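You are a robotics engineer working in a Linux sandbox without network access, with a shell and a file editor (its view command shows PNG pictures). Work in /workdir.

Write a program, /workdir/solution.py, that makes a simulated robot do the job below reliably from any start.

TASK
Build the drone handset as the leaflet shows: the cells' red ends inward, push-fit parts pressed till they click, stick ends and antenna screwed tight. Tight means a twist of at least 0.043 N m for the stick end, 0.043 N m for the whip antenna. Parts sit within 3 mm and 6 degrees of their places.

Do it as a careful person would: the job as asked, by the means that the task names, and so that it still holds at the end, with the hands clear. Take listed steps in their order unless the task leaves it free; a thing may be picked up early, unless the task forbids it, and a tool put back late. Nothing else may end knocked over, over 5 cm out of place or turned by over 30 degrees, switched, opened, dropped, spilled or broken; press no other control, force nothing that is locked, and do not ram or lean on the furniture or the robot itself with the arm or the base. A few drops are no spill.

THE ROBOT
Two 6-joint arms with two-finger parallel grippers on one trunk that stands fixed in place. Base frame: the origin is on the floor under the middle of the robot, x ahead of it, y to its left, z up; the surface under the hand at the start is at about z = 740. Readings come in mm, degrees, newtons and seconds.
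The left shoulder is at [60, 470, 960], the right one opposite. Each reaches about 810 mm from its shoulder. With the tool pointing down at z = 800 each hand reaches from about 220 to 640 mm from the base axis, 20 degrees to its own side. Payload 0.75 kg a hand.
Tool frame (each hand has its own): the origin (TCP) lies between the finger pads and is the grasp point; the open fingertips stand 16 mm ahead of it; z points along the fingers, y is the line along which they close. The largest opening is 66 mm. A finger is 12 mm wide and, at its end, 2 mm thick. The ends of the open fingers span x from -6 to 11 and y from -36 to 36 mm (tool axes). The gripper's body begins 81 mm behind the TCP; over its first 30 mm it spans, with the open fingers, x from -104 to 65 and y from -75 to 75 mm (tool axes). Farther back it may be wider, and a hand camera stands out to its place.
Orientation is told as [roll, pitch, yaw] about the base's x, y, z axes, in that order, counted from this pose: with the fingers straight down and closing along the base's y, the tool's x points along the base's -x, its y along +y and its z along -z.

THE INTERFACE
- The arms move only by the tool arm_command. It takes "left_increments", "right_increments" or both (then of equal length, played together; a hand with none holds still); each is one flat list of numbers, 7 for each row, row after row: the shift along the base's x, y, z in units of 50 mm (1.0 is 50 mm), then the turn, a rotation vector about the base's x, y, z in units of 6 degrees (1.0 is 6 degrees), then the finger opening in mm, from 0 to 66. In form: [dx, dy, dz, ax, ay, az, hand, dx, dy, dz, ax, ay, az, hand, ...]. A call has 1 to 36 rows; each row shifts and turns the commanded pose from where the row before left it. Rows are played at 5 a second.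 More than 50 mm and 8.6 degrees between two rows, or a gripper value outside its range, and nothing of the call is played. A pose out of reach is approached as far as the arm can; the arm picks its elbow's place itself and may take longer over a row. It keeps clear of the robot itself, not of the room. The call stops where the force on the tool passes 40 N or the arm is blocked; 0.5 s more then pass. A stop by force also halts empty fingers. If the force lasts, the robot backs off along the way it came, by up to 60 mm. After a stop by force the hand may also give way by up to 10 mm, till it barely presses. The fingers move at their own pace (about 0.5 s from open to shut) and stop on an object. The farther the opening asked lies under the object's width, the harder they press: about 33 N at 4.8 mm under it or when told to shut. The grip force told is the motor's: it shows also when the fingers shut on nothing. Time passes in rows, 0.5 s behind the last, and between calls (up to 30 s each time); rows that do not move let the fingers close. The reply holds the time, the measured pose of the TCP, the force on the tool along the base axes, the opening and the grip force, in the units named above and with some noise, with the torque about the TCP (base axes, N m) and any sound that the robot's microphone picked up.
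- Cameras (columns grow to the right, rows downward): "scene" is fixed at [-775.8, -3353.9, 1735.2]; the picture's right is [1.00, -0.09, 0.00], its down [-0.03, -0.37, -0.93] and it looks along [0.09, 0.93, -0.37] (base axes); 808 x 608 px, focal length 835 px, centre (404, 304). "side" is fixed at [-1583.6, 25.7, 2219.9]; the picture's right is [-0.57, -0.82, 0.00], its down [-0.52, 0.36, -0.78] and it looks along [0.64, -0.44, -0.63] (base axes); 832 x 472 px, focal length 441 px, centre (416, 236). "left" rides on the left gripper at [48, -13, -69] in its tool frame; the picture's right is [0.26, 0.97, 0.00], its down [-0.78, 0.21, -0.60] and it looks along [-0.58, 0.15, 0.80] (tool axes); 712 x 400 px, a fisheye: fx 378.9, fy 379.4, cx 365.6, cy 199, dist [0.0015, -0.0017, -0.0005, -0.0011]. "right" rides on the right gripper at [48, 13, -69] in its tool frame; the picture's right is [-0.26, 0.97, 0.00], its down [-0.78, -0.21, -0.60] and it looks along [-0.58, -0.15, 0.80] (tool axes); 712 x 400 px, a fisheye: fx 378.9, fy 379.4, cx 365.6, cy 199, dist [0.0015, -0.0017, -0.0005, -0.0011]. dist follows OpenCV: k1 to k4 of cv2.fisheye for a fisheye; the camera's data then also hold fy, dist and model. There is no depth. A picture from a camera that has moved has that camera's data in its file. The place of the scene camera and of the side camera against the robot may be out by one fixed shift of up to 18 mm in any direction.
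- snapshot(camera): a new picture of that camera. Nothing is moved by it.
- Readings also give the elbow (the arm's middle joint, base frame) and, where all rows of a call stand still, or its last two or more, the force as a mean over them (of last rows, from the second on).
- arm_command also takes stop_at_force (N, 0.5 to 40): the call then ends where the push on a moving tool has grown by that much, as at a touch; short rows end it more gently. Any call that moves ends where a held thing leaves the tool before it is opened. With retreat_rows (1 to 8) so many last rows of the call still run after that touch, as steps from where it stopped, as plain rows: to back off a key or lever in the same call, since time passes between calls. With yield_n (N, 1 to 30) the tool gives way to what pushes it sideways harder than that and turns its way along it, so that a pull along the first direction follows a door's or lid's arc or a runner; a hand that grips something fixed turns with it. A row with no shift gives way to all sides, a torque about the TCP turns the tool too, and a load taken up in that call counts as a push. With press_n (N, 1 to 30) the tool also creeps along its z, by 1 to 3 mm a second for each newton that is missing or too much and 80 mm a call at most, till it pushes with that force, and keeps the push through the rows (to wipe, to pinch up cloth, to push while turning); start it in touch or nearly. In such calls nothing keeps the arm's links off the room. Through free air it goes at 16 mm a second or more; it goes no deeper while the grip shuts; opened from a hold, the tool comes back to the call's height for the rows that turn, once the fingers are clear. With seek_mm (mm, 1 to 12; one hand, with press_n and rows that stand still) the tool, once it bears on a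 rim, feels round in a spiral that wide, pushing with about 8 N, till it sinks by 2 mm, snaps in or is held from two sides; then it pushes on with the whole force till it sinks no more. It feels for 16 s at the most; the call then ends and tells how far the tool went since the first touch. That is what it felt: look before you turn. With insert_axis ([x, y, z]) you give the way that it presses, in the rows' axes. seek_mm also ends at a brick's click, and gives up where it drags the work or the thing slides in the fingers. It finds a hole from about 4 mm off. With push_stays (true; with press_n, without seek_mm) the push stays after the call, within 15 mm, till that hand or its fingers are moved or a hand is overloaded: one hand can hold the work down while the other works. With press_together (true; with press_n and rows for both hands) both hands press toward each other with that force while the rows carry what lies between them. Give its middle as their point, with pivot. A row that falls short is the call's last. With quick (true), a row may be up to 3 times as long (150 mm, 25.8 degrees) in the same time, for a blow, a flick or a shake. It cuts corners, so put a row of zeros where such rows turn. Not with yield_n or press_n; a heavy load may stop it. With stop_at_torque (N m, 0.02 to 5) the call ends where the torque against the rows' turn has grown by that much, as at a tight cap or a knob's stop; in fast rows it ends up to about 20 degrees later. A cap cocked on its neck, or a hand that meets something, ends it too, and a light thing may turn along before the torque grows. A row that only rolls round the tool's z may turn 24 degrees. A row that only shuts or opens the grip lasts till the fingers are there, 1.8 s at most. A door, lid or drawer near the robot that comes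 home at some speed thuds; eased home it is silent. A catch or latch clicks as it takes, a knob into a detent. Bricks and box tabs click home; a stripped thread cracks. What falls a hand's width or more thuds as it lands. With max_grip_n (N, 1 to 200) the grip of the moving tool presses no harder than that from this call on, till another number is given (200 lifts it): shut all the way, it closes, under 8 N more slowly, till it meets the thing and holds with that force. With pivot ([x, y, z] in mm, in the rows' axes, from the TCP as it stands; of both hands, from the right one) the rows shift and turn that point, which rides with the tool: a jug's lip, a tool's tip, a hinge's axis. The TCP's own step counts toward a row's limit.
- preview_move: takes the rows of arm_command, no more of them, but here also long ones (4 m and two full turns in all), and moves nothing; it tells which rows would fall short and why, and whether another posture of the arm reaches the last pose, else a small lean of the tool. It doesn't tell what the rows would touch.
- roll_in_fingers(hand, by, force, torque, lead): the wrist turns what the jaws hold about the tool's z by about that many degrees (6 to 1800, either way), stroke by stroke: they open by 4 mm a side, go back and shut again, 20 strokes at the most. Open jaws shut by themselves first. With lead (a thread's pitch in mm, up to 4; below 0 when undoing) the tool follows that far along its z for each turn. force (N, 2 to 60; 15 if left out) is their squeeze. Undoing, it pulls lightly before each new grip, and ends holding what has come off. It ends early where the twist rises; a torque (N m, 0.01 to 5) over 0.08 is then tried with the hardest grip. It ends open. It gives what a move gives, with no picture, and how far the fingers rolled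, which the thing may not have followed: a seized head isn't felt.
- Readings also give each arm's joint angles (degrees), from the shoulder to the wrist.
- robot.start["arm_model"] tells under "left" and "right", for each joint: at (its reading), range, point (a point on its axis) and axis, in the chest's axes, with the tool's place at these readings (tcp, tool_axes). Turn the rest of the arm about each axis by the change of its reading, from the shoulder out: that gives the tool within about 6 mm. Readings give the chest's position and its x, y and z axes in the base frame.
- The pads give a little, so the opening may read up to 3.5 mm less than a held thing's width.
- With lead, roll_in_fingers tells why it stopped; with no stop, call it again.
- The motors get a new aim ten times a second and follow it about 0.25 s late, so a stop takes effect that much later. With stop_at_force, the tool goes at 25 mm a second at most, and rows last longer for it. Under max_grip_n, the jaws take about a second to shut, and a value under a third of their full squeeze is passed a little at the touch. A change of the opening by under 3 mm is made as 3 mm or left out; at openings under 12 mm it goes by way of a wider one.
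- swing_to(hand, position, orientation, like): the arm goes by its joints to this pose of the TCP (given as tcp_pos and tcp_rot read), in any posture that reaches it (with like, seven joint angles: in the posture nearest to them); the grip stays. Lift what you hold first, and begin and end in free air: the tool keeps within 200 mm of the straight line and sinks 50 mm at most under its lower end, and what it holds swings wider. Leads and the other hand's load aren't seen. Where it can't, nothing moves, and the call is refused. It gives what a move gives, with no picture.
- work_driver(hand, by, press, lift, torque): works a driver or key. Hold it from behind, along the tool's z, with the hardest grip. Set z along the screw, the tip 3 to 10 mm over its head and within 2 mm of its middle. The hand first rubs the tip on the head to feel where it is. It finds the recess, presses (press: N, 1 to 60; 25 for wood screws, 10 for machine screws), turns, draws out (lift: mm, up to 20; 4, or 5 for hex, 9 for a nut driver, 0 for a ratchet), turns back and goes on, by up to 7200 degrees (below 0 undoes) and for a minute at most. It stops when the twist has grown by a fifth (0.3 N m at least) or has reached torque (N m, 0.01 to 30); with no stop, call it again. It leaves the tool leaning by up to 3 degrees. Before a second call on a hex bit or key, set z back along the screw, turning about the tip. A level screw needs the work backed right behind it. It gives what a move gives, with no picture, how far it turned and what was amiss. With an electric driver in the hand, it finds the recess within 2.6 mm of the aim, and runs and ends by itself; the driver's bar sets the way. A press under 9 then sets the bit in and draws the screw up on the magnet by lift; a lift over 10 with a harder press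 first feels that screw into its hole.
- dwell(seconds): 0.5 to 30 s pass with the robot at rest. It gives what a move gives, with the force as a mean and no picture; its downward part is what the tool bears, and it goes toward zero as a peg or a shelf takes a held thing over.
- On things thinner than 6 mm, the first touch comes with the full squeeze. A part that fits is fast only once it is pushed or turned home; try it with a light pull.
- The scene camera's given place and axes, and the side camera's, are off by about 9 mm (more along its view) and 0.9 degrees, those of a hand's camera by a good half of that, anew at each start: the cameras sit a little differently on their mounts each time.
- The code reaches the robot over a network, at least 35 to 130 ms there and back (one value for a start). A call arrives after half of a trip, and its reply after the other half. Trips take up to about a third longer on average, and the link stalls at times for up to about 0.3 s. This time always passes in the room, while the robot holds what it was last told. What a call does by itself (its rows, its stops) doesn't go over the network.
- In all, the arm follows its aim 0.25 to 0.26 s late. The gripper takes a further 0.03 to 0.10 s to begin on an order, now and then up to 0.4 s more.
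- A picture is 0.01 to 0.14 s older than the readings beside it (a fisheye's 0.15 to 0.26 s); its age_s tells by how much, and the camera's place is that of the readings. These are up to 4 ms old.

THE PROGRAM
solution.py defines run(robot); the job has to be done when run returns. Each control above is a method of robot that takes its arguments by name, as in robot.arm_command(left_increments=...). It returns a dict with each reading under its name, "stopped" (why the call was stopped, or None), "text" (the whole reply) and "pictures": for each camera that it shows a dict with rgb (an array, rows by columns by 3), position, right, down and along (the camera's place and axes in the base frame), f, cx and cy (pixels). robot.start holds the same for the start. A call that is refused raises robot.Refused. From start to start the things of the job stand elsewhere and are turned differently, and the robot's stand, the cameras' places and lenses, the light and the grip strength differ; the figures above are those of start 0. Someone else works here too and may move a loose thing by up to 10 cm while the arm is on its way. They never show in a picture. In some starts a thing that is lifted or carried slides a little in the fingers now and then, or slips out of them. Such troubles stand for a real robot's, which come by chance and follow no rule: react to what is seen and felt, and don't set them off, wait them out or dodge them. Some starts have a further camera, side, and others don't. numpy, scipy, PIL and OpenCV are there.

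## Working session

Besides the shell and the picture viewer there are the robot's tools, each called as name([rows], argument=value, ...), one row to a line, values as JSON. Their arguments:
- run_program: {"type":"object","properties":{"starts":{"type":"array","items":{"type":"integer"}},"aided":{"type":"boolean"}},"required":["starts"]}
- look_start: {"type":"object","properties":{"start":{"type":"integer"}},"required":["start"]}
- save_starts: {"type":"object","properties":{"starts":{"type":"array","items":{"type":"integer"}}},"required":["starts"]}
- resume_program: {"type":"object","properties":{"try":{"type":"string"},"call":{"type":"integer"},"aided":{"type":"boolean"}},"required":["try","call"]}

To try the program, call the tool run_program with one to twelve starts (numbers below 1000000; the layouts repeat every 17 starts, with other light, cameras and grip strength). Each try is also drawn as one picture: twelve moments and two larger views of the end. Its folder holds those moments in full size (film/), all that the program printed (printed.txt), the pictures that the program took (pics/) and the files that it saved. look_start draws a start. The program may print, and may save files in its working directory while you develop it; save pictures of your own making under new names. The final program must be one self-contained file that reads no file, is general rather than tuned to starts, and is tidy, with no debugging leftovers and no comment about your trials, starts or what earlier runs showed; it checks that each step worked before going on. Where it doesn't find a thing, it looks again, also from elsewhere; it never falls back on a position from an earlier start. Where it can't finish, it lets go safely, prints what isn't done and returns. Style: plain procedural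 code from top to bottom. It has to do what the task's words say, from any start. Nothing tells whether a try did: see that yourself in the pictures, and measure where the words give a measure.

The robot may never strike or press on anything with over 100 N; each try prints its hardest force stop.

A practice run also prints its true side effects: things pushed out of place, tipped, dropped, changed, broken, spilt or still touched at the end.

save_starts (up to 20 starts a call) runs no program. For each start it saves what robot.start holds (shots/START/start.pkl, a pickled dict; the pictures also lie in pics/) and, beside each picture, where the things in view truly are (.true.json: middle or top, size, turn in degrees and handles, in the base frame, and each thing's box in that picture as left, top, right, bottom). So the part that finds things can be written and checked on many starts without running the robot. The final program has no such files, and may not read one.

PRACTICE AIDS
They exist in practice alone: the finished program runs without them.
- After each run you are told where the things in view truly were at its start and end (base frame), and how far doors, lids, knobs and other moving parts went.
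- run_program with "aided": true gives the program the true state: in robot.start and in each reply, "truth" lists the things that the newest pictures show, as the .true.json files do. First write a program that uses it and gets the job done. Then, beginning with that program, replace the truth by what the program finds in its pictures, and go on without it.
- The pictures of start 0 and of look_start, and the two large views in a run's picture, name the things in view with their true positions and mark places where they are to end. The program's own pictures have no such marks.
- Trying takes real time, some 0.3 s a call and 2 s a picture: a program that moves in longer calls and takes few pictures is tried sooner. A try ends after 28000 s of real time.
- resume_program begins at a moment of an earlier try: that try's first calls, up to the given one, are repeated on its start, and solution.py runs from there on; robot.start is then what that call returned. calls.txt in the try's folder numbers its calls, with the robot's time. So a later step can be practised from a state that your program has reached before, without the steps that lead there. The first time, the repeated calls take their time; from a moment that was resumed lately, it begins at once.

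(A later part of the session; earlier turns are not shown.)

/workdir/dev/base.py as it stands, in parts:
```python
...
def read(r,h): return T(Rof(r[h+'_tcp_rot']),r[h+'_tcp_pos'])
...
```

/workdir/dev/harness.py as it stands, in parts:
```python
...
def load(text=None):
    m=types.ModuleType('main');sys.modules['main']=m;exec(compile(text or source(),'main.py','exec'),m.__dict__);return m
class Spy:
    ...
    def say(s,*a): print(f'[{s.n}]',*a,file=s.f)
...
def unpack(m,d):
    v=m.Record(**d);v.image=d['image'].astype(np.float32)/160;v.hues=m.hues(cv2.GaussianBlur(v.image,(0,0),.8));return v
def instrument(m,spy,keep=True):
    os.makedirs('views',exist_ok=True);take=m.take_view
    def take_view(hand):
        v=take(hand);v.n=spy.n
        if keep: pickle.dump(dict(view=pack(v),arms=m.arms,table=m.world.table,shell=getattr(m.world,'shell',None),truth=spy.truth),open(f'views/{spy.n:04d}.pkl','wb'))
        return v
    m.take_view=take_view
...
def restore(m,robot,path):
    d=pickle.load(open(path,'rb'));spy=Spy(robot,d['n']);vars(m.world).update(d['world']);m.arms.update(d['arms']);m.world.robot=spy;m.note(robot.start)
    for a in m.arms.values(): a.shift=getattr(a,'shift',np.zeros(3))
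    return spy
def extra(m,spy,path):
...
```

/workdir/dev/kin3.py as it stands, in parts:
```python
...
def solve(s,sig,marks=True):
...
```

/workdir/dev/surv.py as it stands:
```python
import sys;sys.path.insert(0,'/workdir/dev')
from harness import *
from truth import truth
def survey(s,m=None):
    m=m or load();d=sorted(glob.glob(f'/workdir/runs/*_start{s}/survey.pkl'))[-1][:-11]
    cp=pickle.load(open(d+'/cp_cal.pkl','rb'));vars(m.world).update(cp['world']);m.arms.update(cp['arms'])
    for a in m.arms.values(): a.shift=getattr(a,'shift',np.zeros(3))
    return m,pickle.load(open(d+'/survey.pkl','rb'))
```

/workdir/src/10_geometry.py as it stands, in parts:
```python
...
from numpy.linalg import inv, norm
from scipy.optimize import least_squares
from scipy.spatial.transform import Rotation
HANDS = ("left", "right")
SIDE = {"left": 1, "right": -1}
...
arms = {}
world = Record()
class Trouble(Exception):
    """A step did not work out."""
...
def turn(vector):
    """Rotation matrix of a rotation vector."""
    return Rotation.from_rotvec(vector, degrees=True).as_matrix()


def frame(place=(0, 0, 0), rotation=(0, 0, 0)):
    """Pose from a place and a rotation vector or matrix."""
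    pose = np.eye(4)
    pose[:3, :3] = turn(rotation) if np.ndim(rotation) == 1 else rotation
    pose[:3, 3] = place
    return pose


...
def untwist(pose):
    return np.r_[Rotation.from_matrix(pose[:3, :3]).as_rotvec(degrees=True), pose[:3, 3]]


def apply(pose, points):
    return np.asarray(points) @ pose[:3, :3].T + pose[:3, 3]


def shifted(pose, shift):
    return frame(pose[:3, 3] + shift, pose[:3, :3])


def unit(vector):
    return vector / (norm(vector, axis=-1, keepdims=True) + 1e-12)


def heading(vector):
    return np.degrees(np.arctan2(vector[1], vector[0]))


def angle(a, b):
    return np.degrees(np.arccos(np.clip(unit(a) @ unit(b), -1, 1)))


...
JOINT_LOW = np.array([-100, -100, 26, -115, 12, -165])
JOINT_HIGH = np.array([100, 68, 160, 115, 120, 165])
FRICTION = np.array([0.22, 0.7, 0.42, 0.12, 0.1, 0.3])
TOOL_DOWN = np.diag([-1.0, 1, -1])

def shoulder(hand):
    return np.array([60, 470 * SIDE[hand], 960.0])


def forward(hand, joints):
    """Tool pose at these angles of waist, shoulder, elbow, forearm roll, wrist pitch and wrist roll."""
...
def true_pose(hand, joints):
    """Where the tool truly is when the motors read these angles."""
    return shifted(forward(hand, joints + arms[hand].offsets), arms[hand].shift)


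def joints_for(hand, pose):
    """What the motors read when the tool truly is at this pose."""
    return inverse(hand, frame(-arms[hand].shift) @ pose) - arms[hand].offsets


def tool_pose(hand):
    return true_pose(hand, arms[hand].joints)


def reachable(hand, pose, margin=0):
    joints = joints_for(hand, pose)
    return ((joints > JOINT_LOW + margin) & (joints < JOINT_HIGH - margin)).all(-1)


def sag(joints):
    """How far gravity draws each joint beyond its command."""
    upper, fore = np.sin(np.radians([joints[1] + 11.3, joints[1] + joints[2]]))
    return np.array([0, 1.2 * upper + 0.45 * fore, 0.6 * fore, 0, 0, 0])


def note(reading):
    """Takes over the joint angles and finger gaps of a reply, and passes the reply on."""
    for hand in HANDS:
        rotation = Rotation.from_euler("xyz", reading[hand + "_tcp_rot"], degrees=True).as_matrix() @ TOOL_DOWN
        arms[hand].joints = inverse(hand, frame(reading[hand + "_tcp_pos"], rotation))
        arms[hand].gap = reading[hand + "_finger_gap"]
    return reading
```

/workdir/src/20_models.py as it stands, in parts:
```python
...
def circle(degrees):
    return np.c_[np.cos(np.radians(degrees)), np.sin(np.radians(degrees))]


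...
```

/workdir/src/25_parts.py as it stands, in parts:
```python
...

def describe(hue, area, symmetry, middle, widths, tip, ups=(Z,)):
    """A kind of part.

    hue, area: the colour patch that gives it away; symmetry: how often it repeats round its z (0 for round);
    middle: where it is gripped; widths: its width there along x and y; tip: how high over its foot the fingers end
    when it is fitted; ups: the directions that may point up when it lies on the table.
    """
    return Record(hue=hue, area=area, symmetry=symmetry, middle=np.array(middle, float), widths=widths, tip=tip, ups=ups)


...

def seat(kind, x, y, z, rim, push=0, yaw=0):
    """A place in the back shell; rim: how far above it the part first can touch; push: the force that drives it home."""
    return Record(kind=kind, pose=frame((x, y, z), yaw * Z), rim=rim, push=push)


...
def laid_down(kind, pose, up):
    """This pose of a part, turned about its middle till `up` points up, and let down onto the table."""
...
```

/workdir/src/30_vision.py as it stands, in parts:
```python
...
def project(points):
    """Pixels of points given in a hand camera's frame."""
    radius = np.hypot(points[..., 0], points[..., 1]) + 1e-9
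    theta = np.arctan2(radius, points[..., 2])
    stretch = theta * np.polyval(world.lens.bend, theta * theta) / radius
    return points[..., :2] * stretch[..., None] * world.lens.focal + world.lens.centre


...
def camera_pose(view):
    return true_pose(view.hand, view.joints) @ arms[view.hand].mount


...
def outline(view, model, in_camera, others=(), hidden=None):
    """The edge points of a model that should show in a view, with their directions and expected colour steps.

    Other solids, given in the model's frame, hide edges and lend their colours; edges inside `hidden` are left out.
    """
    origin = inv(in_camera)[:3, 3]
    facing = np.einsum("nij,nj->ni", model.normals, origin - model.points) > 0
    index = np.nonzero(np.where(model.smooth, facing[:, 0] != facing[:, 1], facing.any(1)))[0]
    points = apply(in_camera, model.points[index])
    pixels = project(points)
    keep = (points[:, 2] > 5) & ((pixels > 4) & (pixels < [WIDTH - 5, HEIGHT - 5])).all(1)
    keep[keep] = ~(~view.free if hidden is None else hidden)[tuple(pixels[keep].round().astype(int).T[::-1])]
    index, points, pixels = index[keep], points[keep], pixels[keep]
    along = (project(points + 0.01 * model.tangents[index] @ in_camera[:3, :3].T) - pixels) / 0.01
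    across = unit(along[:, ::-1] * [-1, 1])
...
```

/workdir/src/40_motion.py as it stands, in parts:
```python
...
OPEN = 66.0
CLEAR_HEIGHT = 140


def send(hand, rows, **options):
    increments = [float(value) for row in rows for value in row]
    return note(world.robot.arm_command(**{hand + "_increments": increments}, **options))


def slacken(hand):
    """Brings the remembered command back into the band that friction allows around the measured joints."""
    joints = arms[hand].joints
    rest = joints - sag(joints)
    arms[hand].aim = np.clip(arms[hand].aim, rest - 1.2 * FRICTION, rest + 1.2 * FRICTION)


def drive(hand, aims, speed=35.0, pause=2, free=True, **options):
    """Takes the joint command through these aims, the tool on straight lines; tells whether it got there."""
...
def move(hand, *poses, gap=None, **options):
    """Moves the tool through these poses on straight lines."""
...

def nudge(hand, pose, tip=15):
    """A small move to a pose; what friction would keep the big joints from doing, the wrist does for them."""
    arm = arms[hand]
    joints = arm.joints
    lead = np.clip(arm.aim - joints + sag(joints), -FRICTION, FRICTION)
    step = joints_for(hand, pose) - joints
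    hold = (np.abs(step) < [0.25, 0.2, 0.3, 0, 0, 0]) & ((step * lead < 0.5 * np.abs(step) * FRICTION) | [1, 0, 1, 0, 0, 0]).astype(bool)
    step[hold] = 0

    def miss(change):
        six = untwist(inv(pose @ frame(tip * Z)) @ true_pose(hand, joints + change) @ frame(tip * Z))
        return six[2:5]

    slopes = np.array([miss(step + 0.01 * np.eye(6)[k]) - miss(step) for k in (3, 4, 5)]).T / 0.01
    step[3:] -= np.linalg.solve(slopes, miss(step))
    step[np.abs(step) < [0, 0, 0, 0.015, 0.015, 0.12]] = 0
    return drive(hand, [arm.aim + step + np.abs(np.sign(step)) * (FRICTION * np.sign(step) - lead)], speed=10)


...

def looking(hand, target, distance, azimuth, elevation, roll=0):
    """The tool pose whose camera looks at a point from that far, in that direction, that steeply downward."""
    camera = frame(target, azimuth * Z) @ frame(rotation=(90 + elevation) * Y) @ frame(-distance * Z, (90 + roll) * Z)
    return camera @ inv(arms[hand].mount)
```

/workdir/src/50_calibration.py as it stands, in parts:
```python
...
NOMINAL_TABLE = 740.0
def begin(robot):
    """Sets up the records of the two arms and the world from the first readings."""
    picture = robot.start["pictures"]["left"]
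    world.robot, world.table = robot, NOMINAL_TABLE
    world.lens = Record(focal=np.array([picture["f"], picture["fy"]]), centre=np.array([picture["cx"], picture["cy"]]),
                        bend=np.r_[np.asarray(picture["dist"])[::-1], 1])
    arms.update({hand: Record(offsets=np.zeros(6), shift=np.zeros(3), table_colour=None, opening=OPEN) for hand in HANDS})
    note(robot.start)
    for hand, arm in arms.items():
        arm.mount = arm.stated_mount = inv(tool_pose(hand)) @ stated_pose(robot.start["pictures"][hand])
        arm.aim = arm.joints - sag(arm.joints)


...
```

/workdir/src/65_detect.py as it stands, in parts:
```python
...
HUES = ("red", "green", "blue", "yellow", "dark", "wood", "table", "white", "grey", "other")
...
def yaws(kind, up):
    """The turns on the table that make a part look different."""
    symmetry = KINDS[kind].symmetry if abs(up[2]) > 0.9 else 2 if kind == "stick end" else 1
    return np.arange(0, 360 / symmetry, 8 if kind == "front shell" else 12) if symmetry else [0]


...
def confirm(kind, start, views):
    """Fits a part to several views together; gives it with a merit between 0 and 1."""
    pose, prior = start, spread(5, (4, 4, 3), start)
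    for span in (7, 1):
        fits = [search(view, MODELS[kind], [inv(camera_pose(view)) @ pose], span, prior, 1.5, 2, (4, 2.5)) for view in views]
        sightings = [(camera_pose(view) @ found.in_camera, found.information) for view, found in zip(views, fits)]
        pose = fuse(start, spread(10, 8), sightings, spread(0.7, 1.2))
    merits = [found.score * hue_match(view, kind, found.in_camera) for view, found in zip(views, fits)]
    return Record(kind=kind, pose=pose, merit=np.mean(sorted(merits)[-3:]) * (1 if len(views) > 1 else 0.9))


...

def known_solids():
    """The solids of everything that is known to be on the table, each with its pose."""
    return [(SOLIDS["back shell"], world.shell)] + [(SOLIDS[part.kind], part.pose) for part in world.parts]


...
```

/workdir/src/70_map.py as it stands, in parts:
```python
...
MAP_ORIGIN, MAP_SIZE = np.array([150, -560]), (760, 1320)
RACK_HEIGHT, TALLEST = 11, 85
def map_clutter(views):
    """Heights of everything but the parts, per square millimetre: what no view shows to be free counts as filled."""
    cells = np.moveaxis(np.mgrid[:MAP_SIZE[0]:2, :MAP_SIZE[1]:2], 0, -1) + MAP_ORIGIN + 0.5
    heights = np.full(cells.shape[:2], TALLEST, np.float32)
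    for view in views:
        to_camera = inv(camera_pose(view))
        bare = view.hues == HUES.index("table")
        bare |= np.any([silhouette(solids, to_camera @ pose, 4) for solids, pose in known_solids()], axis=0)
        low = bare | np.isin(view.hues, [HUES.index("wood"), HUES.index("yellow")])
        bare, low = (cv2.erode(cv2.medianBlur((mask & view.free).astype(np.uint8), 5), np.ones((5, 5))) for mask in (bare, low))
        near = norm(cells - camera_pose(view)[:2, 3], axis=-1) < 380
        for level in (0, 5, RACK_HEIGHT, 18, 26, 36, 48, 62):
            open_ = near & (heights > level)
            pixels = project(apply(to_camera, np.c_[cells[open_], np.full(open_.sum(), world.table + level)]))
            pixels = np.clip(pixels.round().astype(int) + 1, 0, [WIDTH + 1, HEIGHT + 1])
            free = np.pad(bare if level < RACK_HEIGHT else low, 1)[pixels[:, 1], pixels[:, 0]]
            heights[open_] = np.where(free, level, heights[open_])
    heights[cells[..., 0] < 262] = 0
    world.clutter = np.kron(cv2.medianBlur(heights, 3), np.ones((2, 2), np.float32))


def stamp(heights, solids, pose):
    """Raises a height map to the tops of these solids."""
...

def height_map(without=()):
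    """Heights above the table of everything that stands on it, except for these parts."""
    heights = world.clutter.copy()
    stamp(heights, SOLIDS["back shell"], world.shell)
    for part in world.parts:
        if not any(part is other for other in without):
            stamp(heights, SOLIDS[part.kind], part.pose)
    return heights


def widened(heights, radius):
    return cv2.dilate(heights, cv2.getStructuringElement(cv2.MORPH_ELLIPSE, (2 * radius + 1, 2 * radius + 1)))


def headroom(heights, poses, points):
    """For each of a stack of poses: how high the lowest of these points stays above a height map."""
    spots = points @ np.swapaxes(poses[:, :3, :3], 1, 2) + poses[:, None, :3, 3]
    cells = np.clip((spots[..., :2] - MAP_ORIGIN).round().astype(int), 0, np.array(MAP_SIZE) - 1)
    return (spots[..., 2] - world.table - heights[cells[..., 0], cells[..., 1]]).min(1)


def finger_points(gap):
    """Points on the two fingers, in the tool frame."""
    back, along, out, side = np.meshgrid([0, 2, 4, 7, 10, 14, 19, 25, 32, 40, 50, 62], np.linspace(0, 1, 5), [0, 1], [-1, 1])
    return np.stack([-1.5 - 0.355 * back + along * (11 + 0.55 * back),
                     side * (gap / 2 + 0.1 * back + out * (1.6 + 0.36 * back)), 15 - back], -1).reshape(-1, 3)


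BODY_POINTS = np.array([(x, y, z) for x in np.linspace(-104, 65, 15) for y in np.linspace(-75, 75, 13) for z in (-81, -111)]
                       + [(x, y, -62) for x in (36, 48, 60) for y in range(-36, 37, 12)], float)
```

View /workdir/v/a.png

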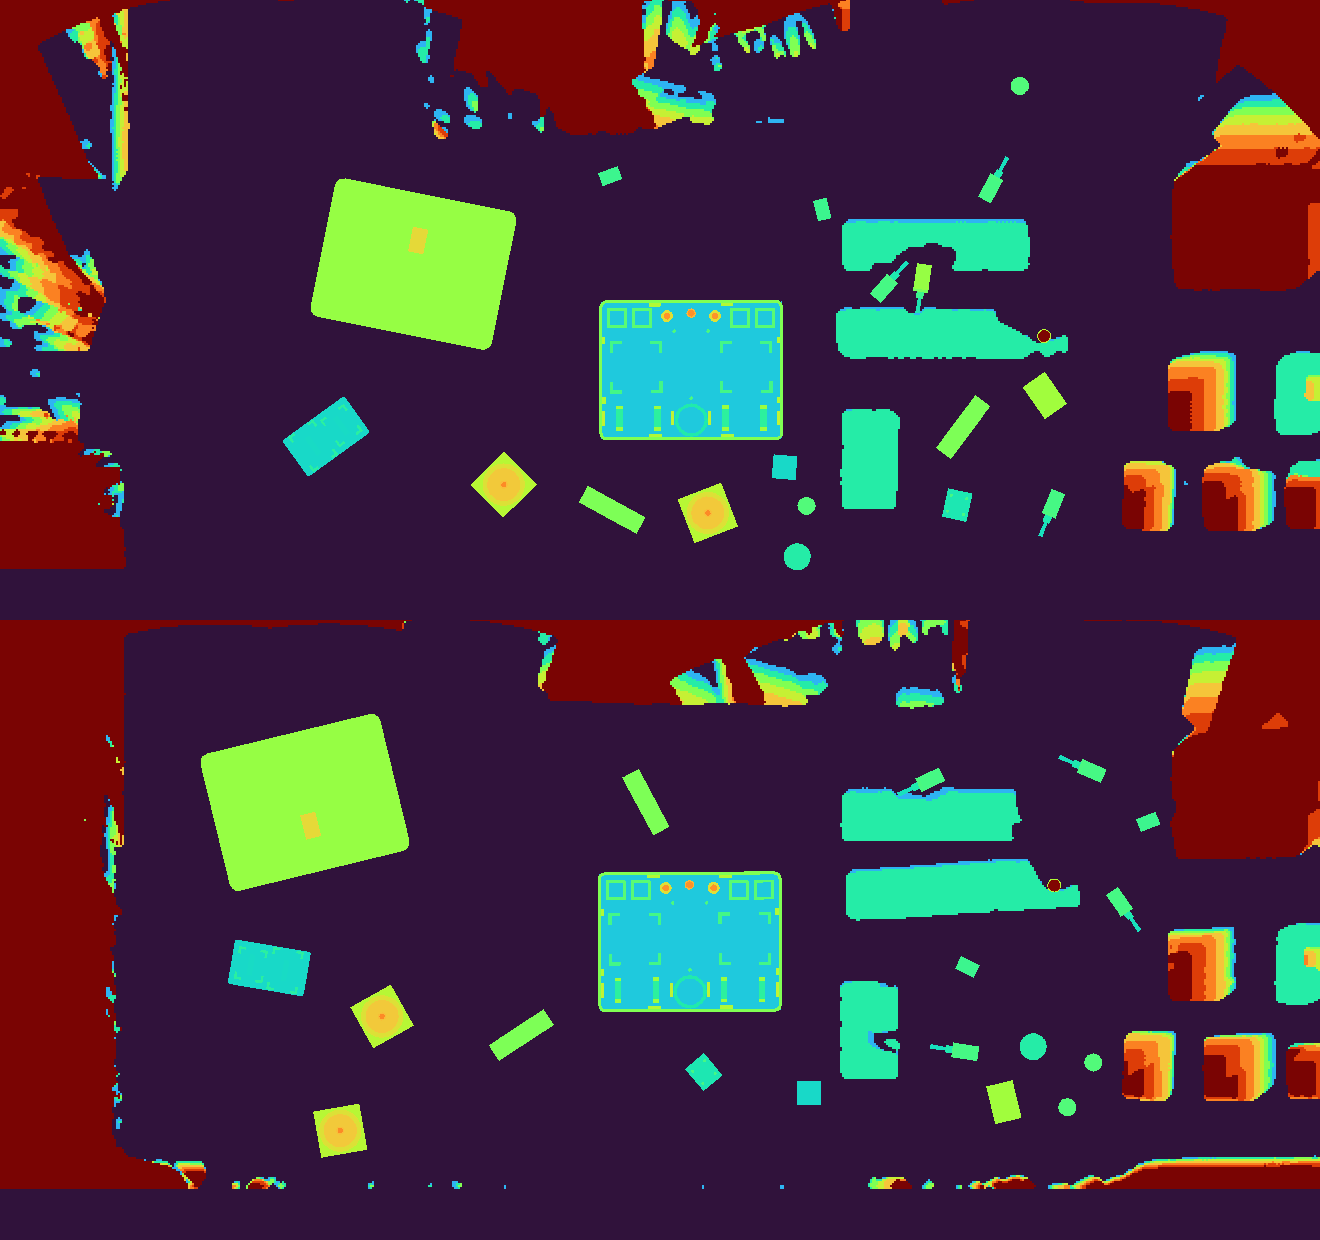

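```bash
cd /workdir && python3 - <<'E'
p='/workdir/src/70_map.py';s=open(p).read()
s=s.replace('''low = bare | np.isin(view.hues, [HUES.index("wood"), HUES.index("yellow")])''','''low = bare | (view.hues == HUES.index("wood"))''')
s=s.replace('''    heights[cells[..., 0] < 262] = 0
    world.clutter = np.kron(cv2.medianBlur(heights, 3), np.ones((2, 2), np.float32))
''','''    heights[cells[..., 0] < np.where(cells[..., 1] > -370, 278, 262)] = 0
    heights = cv2.medianBlur(heights, 3)
    racks = cv2.morphologyEx((heights == RACK_HEIGHT).astype(np.uint8), cv2.MORPH_OPEN, np.ones((3, 3)))
    for contour in cv2.findContours(racks, cv2.RETR_EXTERNAL, cv2.CHAIN_APPROX_SIMPLE)[0]:
        corners = cv2.boxPoints(cv2.minAreaRect(contour))
        if cv2.contourArea(contour) > max(500, 0.65 * cv2.contourArea(corners)):
            rack = cv2.fillConvexPoly(np.zeros_like(heights), corners.round().astype(np.int32), RACK_HEIGHT)
            heights = np.maximum(heights, rack)
    world.clutter = np.kron(heights, np.ones((2, 2), np.float32))
''')
s=s.replace("def height_map(without=()):","def height_map(*without):")
open(p,'w').write(s)

p='/workdir/src/10_geometry.py';s=open(p).read()
s=s.replace("from scipy.optimize import least_squares","from scipy.optimize import lsq_linear")
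s=s.replace("TOOL_DOWN = ","STICTION = np.array([0.3, 0.85, 0.55, 0.14, 0.1, 0.35])\nTOOL_DOWN = ")
s=s.replace('''        arms[hand].gap = reading[hand + "_finger_gap"]
''','''        arms[hand].gap, arms[hand].force = reading[hand + "_finger_gap"], np.array(reading[hand + "_ft_force"])
    world.reading = reading
''')
s=s.replace("Takes over the joint angles and finger gaps of a reply","Takes over the joint angles, finger gaps and forces of a reply")
open(p,'w').write(s)

p='/workdir/src/40_motion.py';s=open(p).read()
s=s.replace("rest - 1.2 * FRICTION, rest + 1.2 * FRICTION","rest - STICTION, rest + STICTION")
a=s.index('def nudge');b=s.index('def looking')
s=s[:a]+'''def nudge(hand, shift, point=15 * Z, push=None):
    """Shifts a point of the tool a little, by the plain shift that friction lets come closest to it.

    Waist, shoulder and elbow each stick or slide, while the wrist follows its command. With `push` the tool bears on
    something: the shoulder stays where it is, and its command goes down by that much.
    """
    arm = arms[hand]
    poses = [forward(hand, arm.joints + step) for step in np.vstack([np.zeros(6), 0.01 * np.eye(6)])]
    slopes = np.array([apply(pose, point) - apply(poses[0], point) for pose in poses[1:]]).T / 0.01
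    turns = np.array([untwist(pose @ inv(poses[0]))[:3] for pose in poses[1:]]).T / 0.01
    follow = -np.linalg.solve(turns[:, 3:], turns[:, :3])
    band = STICTION[:3]
    lead = np.clip((arm.aim + sag(arm.joints) - arm.joints)[:3], -band, band)
    weights = np.array([1, 1, 0.6 if push is None else 0])
    choices = []
    for sense in map(np.array, itertools.product((0, -1, 1), (0, -1, 1) if push is None else (0,), (0, -1, 1))):
        low = np.where(sense < 0, -9, np.where(sense > 0, band, -band) - lead)
        high = np.where(sense > 0, 9, np.where(sense < 0, -band, band) - lead)
        if push is not None:
            low[1], high[1] = -push / slopes[2, 1] + np.array([0, 1e-6])
        moving = slopes[:, :3] * np.abs(sense)
        matrix = np.vstack([(moving + slopes[:, 3:] @ follow) * weights[:, None], 0.3 * np.eye(3), np.diag(0.25 * (sense == 0))])
        wanted = np.r_[(shift - moving @ (lead - sense * band)) * weights, np.zeros(3), -0.25 * lead * (sense == 0)]
        best = lsq_linear(matrix, wanted, (low, high), method="bvls")
        choices.append((best.cost, best.x))
    step = min(choices, key=lambda choice: choice[0])[1]
    return drive(hand, [arm.aim + np.r_[step, follow @ step]], pause=1)


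def settle(hand, pose, within, point=15 * Z, tries=4):
    """Nudges the tool till a point of it is where this pose has it, within so much sideways and in height."""
    for _ in range(tries):
        miss = apply(pose, point) - apply(tool_pose(hand), point)
        if norm(miss[:2]) < within[0] and abs(miss[2]) < within[1]:
            return
        if not nudge(hand, miss, point):
            raise Trouble("the arm was stopped")


def hand_points(hand):
    """Points on the gripper and on what it holds, in the tool frame."""
    part = arms[hand].holding
    held = apply(part.in_hand, some_points(part.kind)) if part else np.zeros((0, 3))
    return np.vstack([finger_points(max(arms[hand].gap, arms[hand].opening))[::3], BODY_POINTS, held])


def lifted(hand, pose, rise):
    """A pose that much above this one, drawn in if it would be out of reach."""
    above = shifted(pose, max(0, rise) * Z)
    inward = unit((shoulder(hand) - pose[:3, 3]) * [1, 1, 0])
    choices = [shifted(above, back * inward) for back in range(0, 100, 5)]
    return next((choice for choice in choices if reachable(hand, choice)), above)


def route(hand, goal):
    """Two poses, over the tool and over the goal, between which the hand clears everything on the table."""
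    points, ends = hand_points(hand), np.array([tool_pose(hand), goal])
    heights = widened(height_map(), 12) if world.clutter is not None else np.full(MAP_SIZE, TALLEST + 10)
    lowest = (points @ ends[:, 2, :3].T + ends[:, 2, 3]).min(0) - world.table
    level = 25
    for _ in range(6):
        above = [lifted(hand, pose, level - low) for pose, low in zip(ends, lowest)]
        joints = np.linspace(*(joints_for(hand, pose) for pose in above), 40)
        way = np.array([frame(place, true_pose(hand, angles)[:3, :3])
                        for place, angles in zip(np.linspace(above[0][:3, 3], above[1][:3, 3], 40), joints)])
        lacking = 18 - headroom(heights, way, points).min()
        if lacking < 1:
            break
        level = max(level, lowest.min()) + lacking
    return above


def parking(hand):
    return frame((290, 450 * SIDE[hand], world.table + 230), TOOL_DOWN)


def travel(hand, pose, gap=None, speed=40.0):
    """Goes to a pose over everything on the table, after the other arm has got out of the way."""
    for other in HANDS:
        if other != hand and norm(tool_pose(other)[:3, 3] - parking(other)[:3, 3]) > 60:
            move(other, *route(other, parking(other)), parking(other), speed=48, pause=0)
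    start = tool_pose(hand)
    up, across = route(hand, pose)
    way = [step for step, end in ((up, start), (across, pose)) if norm(step[:3, 3] - end[:3, 3]) > 3]
    if not move(hand, *way, pose, gap=gap, speed=speed):
        raise Trouble("the arm was stopped on its way")


'''+s[b:]
s=s.replace("CLEAR_HEIGHT = 140\n","")
open(p,'w').write(s)

p='/workdir/src/50_calibration.py';s=open(p).read()
s=s.replace("    world.robot, world.table = robot, NOMINAL_TABLE\n","    world.robot, world.table, world.clutter, world.parts = robot, NOMINAL_TABLE, None, []\n")
s=s.replace("""    arms.update({hand: Record(offsets=np.zeros(6), shift=np.zeros(3), table_colour=None, opening=OPEN) for hand in HANDS})
""","""    for hand in HANDS:
        arms[hand] = Record(offsets=np.zeros(6), shift=np.zeros(3), table_colour=None, opening=OPEN, holding=None)
""")
open(p,'w').write(s)

p='/workdir/src/65_detect.py';s=open(p).read()
s=s.replace('''[(SOLIDS[part.kind], part.pose) for part in world.parts]''','''[(SOLIDS[part.kind], part.pose) for part in on_table()]''')
s=s.replace("    return Record(kind=kind, pose=pose, merit=","    return Record(kind=kind, pose=pose, seat=None, merit=")
s=s.replace('''def known_solids():''','''def on_table():
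    """The parts that no hand holds; those that are fitted lie where the back shell takes them."""
    for part in world.parts:
        if part.seat is not None:
            part.pose = world.shell @ part.seat
    return [part for part in world.parts if all(part is not arm.holding for arm in arms.values())]


def known_solids():''')
open(p,'w').write(s)
p='/workdir/src/70_map.py';s=open(p).read()
s=s.replace("    for part in world.parts:\n        if not any","    for part in on_table():\n        if not any")
s=s.replace('''def finger_points''','''def some_points(kind):
    return MODELS[kind].points[::len(MODELS[kind].points) // 150 + 1]


def finger_points''')
open(p,'w').write(s)

p='/workdir/src/25_parts.py';s=open(p).read()
a=s.index('def describe');b=s.index('def seat')
s=s[:a]+'''def describe(hue, area, symmetry, middle, widths, tip, ups=(Z,), spare=()):
    """A kind of part.

    hue, area: the colour patch that gives it away; symmetry: how often it repeats round its z (0 for round);
    middle: where it is gripped; widths: its width there along x and y; tip: how high over its foot the fingers end
    when it is fitted; ups: the directions that may point up when it lies on the table; spare: further holds, each as
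    point, closing direction and width, that will do for carrying it.
    """
    axes = [(turn(degrees * Z) @ X, widths[0]) for degrees in range(0, 180, 15)] if not symmetry else zip((X, Y), widths)
    holds = [Record(point=np.array(middle, float), axis=axis, width=width, cost=0) for axis, width in axes if width]
    holds += [Record(point=np.array(point, float), axis=axis, width=width, cost=25) for point, axis, width in spare]
    return Record(hue=hue, area=area, symmetry=symmetry, middle=holds[0].point, holds=holds, tip=tip, ups=ups)


KINDS = {
    "front shell": describe("white", 17000, 1, (0, 24, 26), (14.4, 24), 21.5),
    "gimbal": describe("dark", 2600, 4, (0, 0, 16), (45.8, 45.8), 11),
    "main board": describe("green", 2800, 1, (0, 0, 7), (43.9, None), 3),
    "display": describe("blue", 600, 2, (0, 0, 12), (38, 26.1), 6),
    "radio module": describe("grey", 650, 2, (0, 0, 6), (28, 24), 4.7),
    "fan": describe("dark", 550, 4, (0, 0, 5), (22.9, 22.9), 2.5),
    "cell": describe("green", 950, 1, (0, 0, 9), (None, 17.6), 4, spare=[((x, 0, 9), Y, 17.6) for x in (-16, 16)]),
    "speaker": describe("dark", 420, 0, (0, 0, 7), (26, 26), 5.5),
    "switch": describe("yellow", 400, 4, (0, 0, 15), (13.7, 13.7), 11.5, (X, Z),
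                       [((0, 0, z), axis, width) for z, width in ((6, 13.7), (33, 6.2)) for axis in (X, Y)]),
    "knob": describe("blue", 330, 0, (0, 0, 8), (17, 17), 4),
    "stick end": describe("red", 280, 0, (0, 0, 10), (12.8, 12.8), 7, (X, Z), [((0, 0, 10), Z, 19.9)]),
    "antenna": describe("dark", 450, 0, (0, 0, 30), (10.9, 10.9), 24, (Z, X)),
}


'''+s[b:]
open(p,'w').write(s)
E
cat > src/75_plan.py <<'E'


# ---------------------------------------------------------------- planning grips and places

MARGINS = ((7, 4, 0), (4.5, 2, 12), (3, 1, 30), (2, 0, 70))
TIP_CLEARANCE = 2.0


def room(heights):
    """A height map widened for each of MARGINS: (play beside each finger, widening, cost)."""
    return [widened(heights, grow) for _, grow, _ in MARGINS] + [widened(heights, 8)]


def play_for(maps, poses, width):
    """For each tool pose: the most play with which the open hand stands free, and its cost (infinite for none)."""
    play, cost = np.zeros(len(poses)), np.full(len(poses), np.inf)
    open_ = headroom(maps[-1], poses, BODY_POINTS) > 4
    for heights, (margin, _, price) in zip(maps, MARGINS):
        index = np.nonzero(open_ & (cost == np.inf))[0]
        index = index[headroom(heights, poses[index], finger_points(min(width + 2 * margin, OPEN))) > 0.3]
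        play[index], cost[index] = margin, price
    return play, cost


def reach_cost(hand, poses):
    """Infinite for tool poses out of reach, and growing toward the ends of the joints' ranges."""
    joints = joints_for(hand, poses)
    spare = np.minimum(joints - JOINT_LOW, JOINT_HIGH - joints).min(-1)
    return np.where(spare > 1.5, 1.5 * np.maximum(0, 14 - spare), np.inf)


def standoff(pose, distance=42):
    """Where the hand waits and looks before it goes to this pose."""
    return pose @ frame(-distance * Z)


def upright(part):
    return part.pose[2, 2] > 0.97 and (part.flat or part.kind == "antenna")


def fitting_grips(kind):
    """The grips from straight above, in the part's frame, with their widths."""
    spec = KINDS[kind]
    aside = 0 if kind in ("stick end", "antenna") else 2.5
    return [(frame((*hold.point[:2], spec.tip + 15), (heading(hold.axis) + side) * Z) @ frame(aside * X, TOOL_DOWN), hold.width)
            for hold in spec.holds if not hold.cost for side in (90, -90)]


def seat_cost(kind, goal, grip, width, maps):
    """How good a grip is for putting a part at each of these poses in the shell: play for the fingers and cost."""
    poses = world.shell @ goal @ grip
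    play, cost = play_for(maps, poses, width - 2)
    return play - 1, cost + reach_cost("left", poses) + reach_cost("left", frame(45 * Z) @ poses)


def plan_fitting(part, seat):
    """The best grip of the left hand that takes a part as it stands right to its seat, or None."""
    if not upright(part):
        return None
    maps, plans = room(height_map(part)), []
    goals = np.array([seat.pose @ frame(rotation=yaw * Z) for yaw in np.arange(0, 360, 360 / (KINDS[part.kind].symmetry or 24))])
    for grip, width in fitting_grips(part.kind):
        poses = np.array([part.pose @ grip, standoff(part.pose @ grip)])
        play, cost = play_for(maps, poses[:1], width)
        cost = cost[0] + reach_cost("left", poses).sum() + 0.05 * abs(joints_for("left", poses[0])[5])
        if cost < np.inf:
            release, costs = seat_cost(part.kind, goals, grip, width, maps)
            costs = costs + 0.15 * np.abs(joints_for("left", world.shell @ goals @ grip)[:, 5])
            k = costs.argmin()
            plans.append(Record(hand="left", grip=grip, width=width, play=play[0], cost=cost + costs[k],
                                goal=goals[k], release=release[k]))
    return min((plan for plan in plans if plan.cost < np.inf), key=lambda plan: plan.cost, default=None)


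def above_table(poses, width):
    """Tool poses raised, in the plane between the fingers, as far as the fingertips need; and how far that was."""
    low = (finger_points(min(width + 10, OPEN)) @ poses[:, 2, :3].T + poses[:, 2, 3]).min(0)
    climb = poses[:, 2, :3] * [1, 0, 1]
    shift = climb * (np.maximum(0, world.table + TIP_CLEARANCE - low) / (climb ** 2).sum(1))[:, None]
    raised = poses.copy()
    raised[:, :3, 3] += np.einsum("nij,nj->ni", poses[:, :3, :3], shift)
    return raised, shift


def carrying_grips(part, maps):
    """All grips by which either hand can take a part as it lies, the best first."""
    plans = []
    tilts = (-55, -50, -40, -30, -15, 0, 15, 30, 40)
    round_ = not KINDS[part.kind].symmetry and abs(part.pose[2, 2]) > 0.7
    for hold in KINDS[part.kind].holds:
        axis = part.pose[:3, :3] @ hold.axis
        if abs(axis[2]) > (0.6 if KINDS[part.kind].symmetry or hold.cost or round_ else 0.1):
            continue
        for skew in (0,) if round_ or hold.width > 40 else (0, -15, 15, -30, 30, -42, 42):
            width = (hold.width + 14 * abs(np.sin(np.radians(skew)))) / np.cos(np.radians(skew))
            ways = np.array(list(itertools.product((90, -90), (0,) if round_ else (0, -12, 12, -24, 24), tilts)))
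            poses = np.tile(np.eye(4), (len(ways), 1, 1))
            poses[:, :3, :3] = (turn((heading(axis) + skew + ways[:, :1]) * Z) @ TOOL_DOWN
                                @ turn(ways[:, 1:2] * X) @ turn(ways[:, 2:] * Y))
            poses[:, :3, 3] = apply(part.pose, hold.point) - poses[:, :3, :3] @ [3.5, 0, 10]
            poses, shift = above_table(poses, width)
            costs = hold.cost + 1.3 * abs(skew) + np.abs(ways[:, 1:]) @ [2, 0.15] + 8 * (ways[:, 2] > 0)
            costs = np.where((shift[:, 2] > -4) & (np.abs(shift[:, 0]) < 5.5), costs, np.inf)
            for hand in HANDS:
                total = costs + reach_cost(hand, poses) + reach_cost(hand, standoff(poses))
                index = np.nonzero(total < np.inf)[0]
                play, cost = play_for(maps, poses[index], width)
                cost += np.maximum(play_for(maps, standoff(poses[index], 20), width)[1] - 100, 0)
                plans += [Record(hand=hand, grip=inv(part.pose) @ poses[k], width=width, play=own, cost=total[k] + extra)
                          for k, own, extra in zip(index, play, cost) if extra < np.inf]
    return sorted(plans, key=lambda plan: plan.cost)


def work_left(kind, poses):
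    """A measure of the handling that a part would still need at each of these poses before it can be fitted."""
    middles = poses[:, :3, :3] @ KINDS[kind].middle + poses[:, :3, 3]
    distance = norm((middles - shoulder("left"))[:, :2], axis=1)
    if poses[0, 2, 2] > 0.9:
        ready = np.min([reach_cost("left", standoff(poses @ grip)) for grip, _ in fitting_grips(kind)[:2]], axis=0)
        return np.minimum(ready + 0.15 * np.maximum(0, distance - 480), 150 + 0.3 * distance)
    top = poses[0, 2, :3]
    grip = frame(KINDS[kind].middle, np.array([Z, np.cross(-top, Z), -top]).T) @ frame(rotation=-50 * Y) @ frame((-6, 0, -12))
    return np.minimum(150 + reach_cost("left", poses @ grip) + reach_cost("left", standoff(poses @ grip)), 300 + 0.3 * distance)


def plan_place(part, hand, grip, width, maps, spots):
    """The best place for a part that is held by this grip: its pose there and the cost, or None."""
    up = max(np.vstack([np.eye(3), -np.eye(3)]), key=lambda up: part.pose[2, :3] @ up)
    ups = [up] + [step for step in ([Z] if up[2] == 0 else [X, -X, Y, -Y] if up[2] < 0 else [])]
    choices = []
    for up in ups:
        resting = laid_down(part.kind, part.pose, up)
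        resting = frame(-apply(resting, KINDS[part.kind].middle) * [1, 1, 0]) @ resting
        poses = np.array([frame(rotation=yaw * Z) @ resting for yaw in range(0, 360, 15)])
        if headroom(np.zeros(MAP_SIZE), poses[:1] @ grip, np.vstack([BODY_POINTS - 4 * Z, finger_points(width)]))[0] < -1:
            continue
        poses = np.repeat(poses[None], len(spots), 0)
        poses[:, :, :2, 3] += spots[:, None, :2]
        poses = poses.reshape(-1, 4, 4)
        costs = reach_cost(hand, poses @ grip) + np.repeat(spots[:, 2], 24)
        poses, costs = poses[costs < np.inf], costs[costs < np.inf]
        if not len(poses):
            continue
        costs += work_left(part.kind, poses) + reach_cost(hand, standoff(poses @ grip, 35))
        costs += 0.04 * norm(poses[:, :2, 3] - part.pose[:2, 3], axis=1) + 0.04 * np.abs(joints_for(hand, poses @ grip)[:, 3:]).sum(1)
        order = np.argsort(costs)[:np.isfinite(costs).sum()]
        for first in range(0, len(order), 150):
            index = order[first:first + 150]
            free = headroom(maps[-1], poses[index], some_points(part.kind) * [1, 1, 1] ) > -0.5
            free &= headroom(maps[-1], standoff(poses[index] @ grip, 30), BODY_POINTS) > 4
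            free &= headroom(maps[-1], poses[index] @ grip, BODY_POINTS) > 4
            free &= headroom(maps[0], frame(2 * Z) @ poses[index] @ grip, finger_points(min(width + 12, OPEN))) > 0
            if free.any():
                choices.append((poses[index[free][0]], costs[index[free][0]]))
                break
    return min(choices, key=lambda choice: choice[1], default=None)


def free_spots(part, heights):
    """Places on the table with room for a part, each as x, y and the cost of its neighbours being near."""
    distance = cv2.distanceTransform((heights < 3).astype(np.uint8), cv2.DIST_L2, 5)
    extent = np.abs(MODELS[part.kind].points - KINDS[part.kind].middle)[:, :2].max(0)
    step = 25 if part.kind == "front shell" else 16
    spots = np.array(list(itertools.product(range(300, 690, step), range(-200, 620, step))))
    around = distance[tuple((spots - MAP_ORIGIN).T)]
    cost = 2.5 * np.maximum(0, (0 if part.kind == "front shell" else extent.max()) + 30 - around)
    return np.c_[spots, cost][around > (extent.min() * 0.6 if part.kind == "front shell" else extent.min() + 14)]


def table_map(part):
    """The height map for putting a part down, with the ground that is to stay clear filled in."""
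    heights = height_map(part)
    heights[:268 - MAP_ORIGIN[0]] = 5
    for pose in world.reserved:
        stamp(heights, [box(0, 0, 200, 156, 0, 5, GREY)], pose)
    return heights


def plan_carrying(part):
    """The grip from which a part can be put down so that least is left to do, or None."""
    heights = table_map(part)
    maps, spots, best, seen = room(heights), free_spots(part, heights), None, set()
    for plan in carrying_grips(part, room(height_map(part))):
        axes = plan.grip[:3, :3] if not upright(part) else (part.pose @ plan.grip)[:3, :3]
        kind_of_grip = (plan.hand, *np.round(4 * axes[2]), round(4 * (part.pose @ plan.grip)[2, 0]))
        if best and plan.cost > best.cost:
            break
        if kind_of_grip not in seen:
            seen.add(kind_of_grip)
            place = plan_place(part, plan.hand, plan.grip, plan.width, maps, spots)
            if place and (not best or plan.cost + place[1] < best.cost):
                best = Record(**{**vars(plan), "cost": plan.cost + place[1]}, place=place[0])
    return best
E
cat > dev/plans.py <<'E'
import sys;sys.path.insert(0,'/workdir/dev')
from surv import *
def setup(s):
    m,S=survey(s);V=[unpack(m,d) for d in S[:27]];m.world.parts=pickle.load(open(f'/tmp/parts{s}.pkl','rb'));m.world.reserved=[]
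    for p in m.world.parts: p.seat=None
    for a in m.arms.values(): a.holding=None
    m.map_clutter(V);return m
def desc(m,p,plan):
    g=p.pose@plan.grip;return f"{plan.hand[0]} c{plan.cost:.0f} tilt{m.angle(g[:3,2],-m.Z):.0f} camup{g[2,0]:.1f} lean{g[2,1]:.1f} w{plan.width:.0f} play{plan.play}"
if __name__=='__main__':
  for s in map(int,sys.argv[1:]):
    m=setup(s);m.world.shell=m.frame((440,250,m.world.table),-90*m.Z);print('START',s)
    m.world.parts=[p for p in m.world.parts if np.abs(p.pose[:2,3]-(440,250)).max()>(170 if 'shell' in p.kind else 110)]
    for p in list(m.world.parts):
        seat=[x for x in m.SEATS if x.kind==p.kind][0];out=f'{p.kind} {p.pose[:2,3].round()}: ';t=time.time();keep=p.pose,p.flat
        for k in range(4):
            f=m.plan_fitting(p,seat)
            if f: out+=f'FIT c{f.cost:.0f} play{f.play} rel{f.release}';break
            c=m.plan_carrying(p)
            if not c: out+='STUCK';break
            out+=desc(m,p,c)+f' -> {c.place[:2,3].round()}{"U" if c.place[2,2]>.9 else "L"} | ';p.pose=c.place;p.flat=True
        print(out,f'{time.time()-t:.1f}s');p.pose,p.flat=keep
E
python3 dev/plans.py 7
```

```text
START 7
gimbal [318.  52.]: FIT c9 play7.0 rel6.0 0.0s
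main board [394. 433.]: FIT c7 play7.0 rel6.0 0.0s
display [ 435. -285.]: r c28 tilt30 camup-0.5 lean-0.0 w38 play7.0 -> [396.  72.]U | FIT c8 play7.0 rel6.0 0.6s
fan [363. -25.]: FIT c20 play7.0 rel6.0 0.0s
cell [ 403. -204.]: r c26 tilt30 camup-0.5 lean-0.0 w18 play7.0 -> [412.  56.]U | FIT c24 play7.0 rel3.5 0.7s
cell [321. 147.]: FIT c25 play7.0 rel3.5 0.0s
speaker [274. -38.]: FIT c79 play7.0 rel1.0 0.1s
switch [ 339. -299.]: r c43 tilt40 camup0.6 lean0.0 w14 play7.0 -> [396.  88.]U | FIT c19 play7.0 rel3.5 1.6s
switch [ 631. -225.]: r c186 tilt40 camup-0.6 lean0.0 w14 play7.0 -> [441.   9.]L | l c158 tilt15 camup-0.3 lean0.0 w14 play7.0 -> [443.   5.]L | r c80 tilt30 camup0.5 lean-0.0 w10 play7.0 -> [364. 104.]U | FIT c18 play7.0 rel3.5 12.5s
knob [325. -47.]: FIT c18 play7.0 rel6.0 0.1s
knob [ 745. -260.]: STUCK 0.2s
stick end [631. -60.]: r c208 tilt40 camup-0.6 lean0.0 w13 play4.5 -> [438. -43.]L | r c160 tilt15 camup-0.3 lean0.0 w13 play7.0 -> [422. -43.]L | r c158 tilt15 camup-0.3 lean-0.0 w13 play7.0 -> [422. -43.]L | r c158 tilt15 camup-0.3 lean0.0 w13 play7.0 -> [422. -43.]L |  16.4s
stick end [651. 159.]: l c197 tilt50 camup-0.8 lean-0.0 w13 play7.0 -> [526. 386.]L | l c154 tilt0 camup-0.0 lean-0.0 w13 play7.0 -> [532. 382.]L | l c154 tilt0 camup-0.0 lean-0.0 w13 play7.0 -> [532. 382.]L | l c154 tilt0 camup0.0 lean0.0 w13 play7.0 -> [532. 382.]L |  24.9s
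antenna [ 494. -285.]: r c23 tilt30 camup-0.5 lean0.0 w11 play7.0 -> [364. 104.]U | FIT c1 play7.0 rel6.0 0.5s
switch [ 533. -116.]: r c200 tilt19 camup-0.3 lean0.2 w14 play4.5 -> [409. -39.]L | l c22 tilt55 camup-0.8 lean-0.0 w14 play7.0 -> [364. 104.]U | FIT c18 play7.0 rel3.5 2.6s
radio module [ 326. -198.]: r c23 tilt30 camup-0.5 lean-0.0 w24 play7.0 -> [380.  88.]U | FIT c5 play7.0 rel6.0 0.5s
switch [ 565. -165.]: r c198 tilt15 camup-0.3 lean-0.0 w14 play3.0 -> [442. -46.]L | l c82 tilt30 camup0.5 lean0.0 w10 play7.0 -> [396.  56.]U | FIT c18 play7.0 rel3.5 7.4s
```

```bash
cd /workdir && ls runs/014_start7/film runs/005_start5/pics | head -40; python3 - <<'E'
import cv2,glob
f=sorted(glob.glob('/workdir/runs/014_start7/film/*'));print([cv2.imread(x).shape for x in f[:2]])
E
```

```text
runs/005_start5/pics:
000_left.json
000_left.png
000_right.json
000_right.png
000_scene.json
000_scene.png
000_side.json
000_side.png
004_left.json
004_left.png
006_left.json
006_left.png
008_left.json
008_left.png
010_left.json
010_left.png
012_left.json
012_left.png
015_left.json
015_left.png
017_left.json
017_left.png
019_left.json
019_left.png
021_left.json
021_left.png
023_left.json
023_left.png
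026_left.json
026_left.png
028_left.json
028_left.png
030_left.json
030_left.png
032_left.json
032_left.png
035_left.json
035_left.png
037_left.json
[(400, 640, 3), (400, 640, 3)]
```

View /workdir/runs/014_start7/film.png

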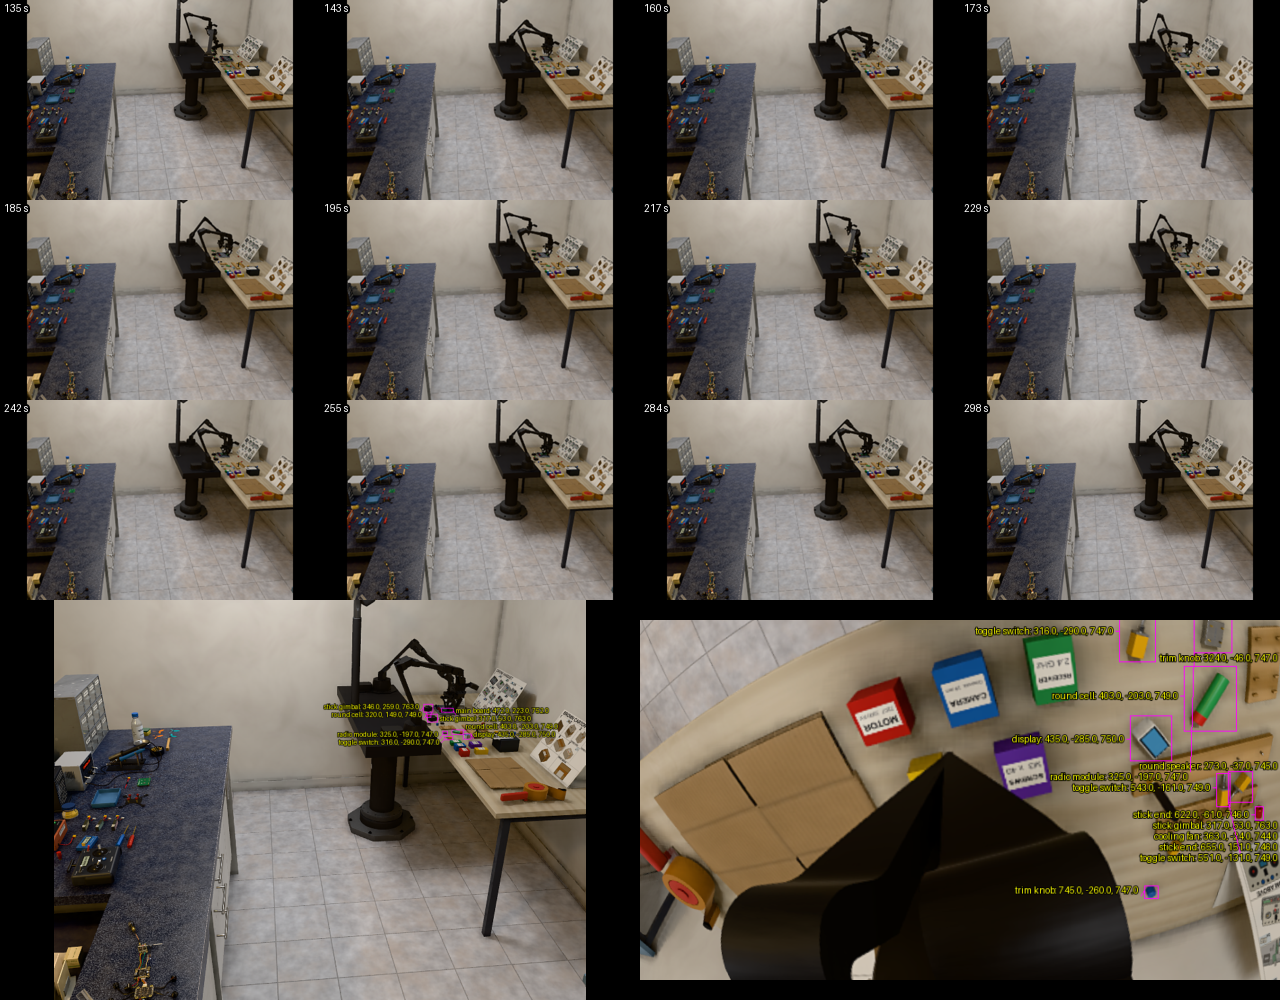

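```bash
cd /workdir && python3 - <<'E'
p='/workdir/dev/harness.py';s=open(p).read()
s=s.replace("    for a in m.arms.values(): a.shift=getattr(a,'shift',np.zeros(3))\n","    for a in m.arms.values(): a.holding=getattr(a,'holding',None)\n    for k,v in dict(clutter=None,parts=[],reserved=[]).items(): vars(m.world).setdefault(k,v)\n")
open(p,'w').write(s)
E
cat > solution.py <<'E'
import sys;sys.path.insert(0,'/workdir/dev')
from harness import *
def run(robot):
    m=load();spy=restore(m,robot,'/workdir/runs/023_start7/cp_cal.pkl');instrument(m,spy,False)
    globals().update({k:v for k,v in vars(m).items() if not k.startswith('__')})
    travel('right',parking('right'));ims=[]
    for yaw in (0,90,180):
        p=frame((400,150,900),turn(yaw*Z)@TOOL_DOWN);move('left',p)
        q=looking('right',np.array([400,150,985.]),270,90,8)
        move('right',q);v=take_view('right');c=inv(camera_pose(v))@tool_pose('left')
        im=cv2.resize((255*np.clip(v.image[...,::-1],0,1)**.45).astype(np.uint8),None,fx=1,fy=1)
        for u in project(apply(c,np.array([(x,y,z) for x in (-104,65) for y in (-75,75) for z in (-81,-111)]))): cv2.circle(im,tuple(u.astype(int)),2,(0,0,255),-1)
        for u in project(apply(c,np.array([(0,0,0),(48,-13,-69)]))): cv2.circle(im,tuple(u.astype(int)),2,(0,255,0),-1)
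        ims.append(im[::-1,::-1])
    cv2.imwrite('/workdir/v/a.png',np.vstack(ims))
    for tilt,flip in ((-50,0),(-58,0),(-66,0),(38,180),(46,180)):
        p=frame((660,570,world.table+60),turn(flip*Z)@TOOL_DOWN@turn(tilt*Y))
        if flip: p=frame((520,570,world.table+60),TOOL_DOWN@turn(tilt*Y))
        travel('left',p);arms['left'].opening=30
        send('left',[[0]*6+[30]]*25,press_n=2,insert_axis=[0,0,-1]);slacken('left');t=tool_pose('left')
        spy.say('tilt',tilt,angle(t[:3,2],-Z).round(1),'finger',(apply(t,finger_points(30))[:,2].min()-world.table).round(1),'box',(apply(t,BODY_POINTS[:-21])[:,2].min()-world.table).round(1),'cam',(apply(t,BODY_POINTS[-21:])[:,2].min()-world.table).round(1))
E
```

```text
(no output)
```

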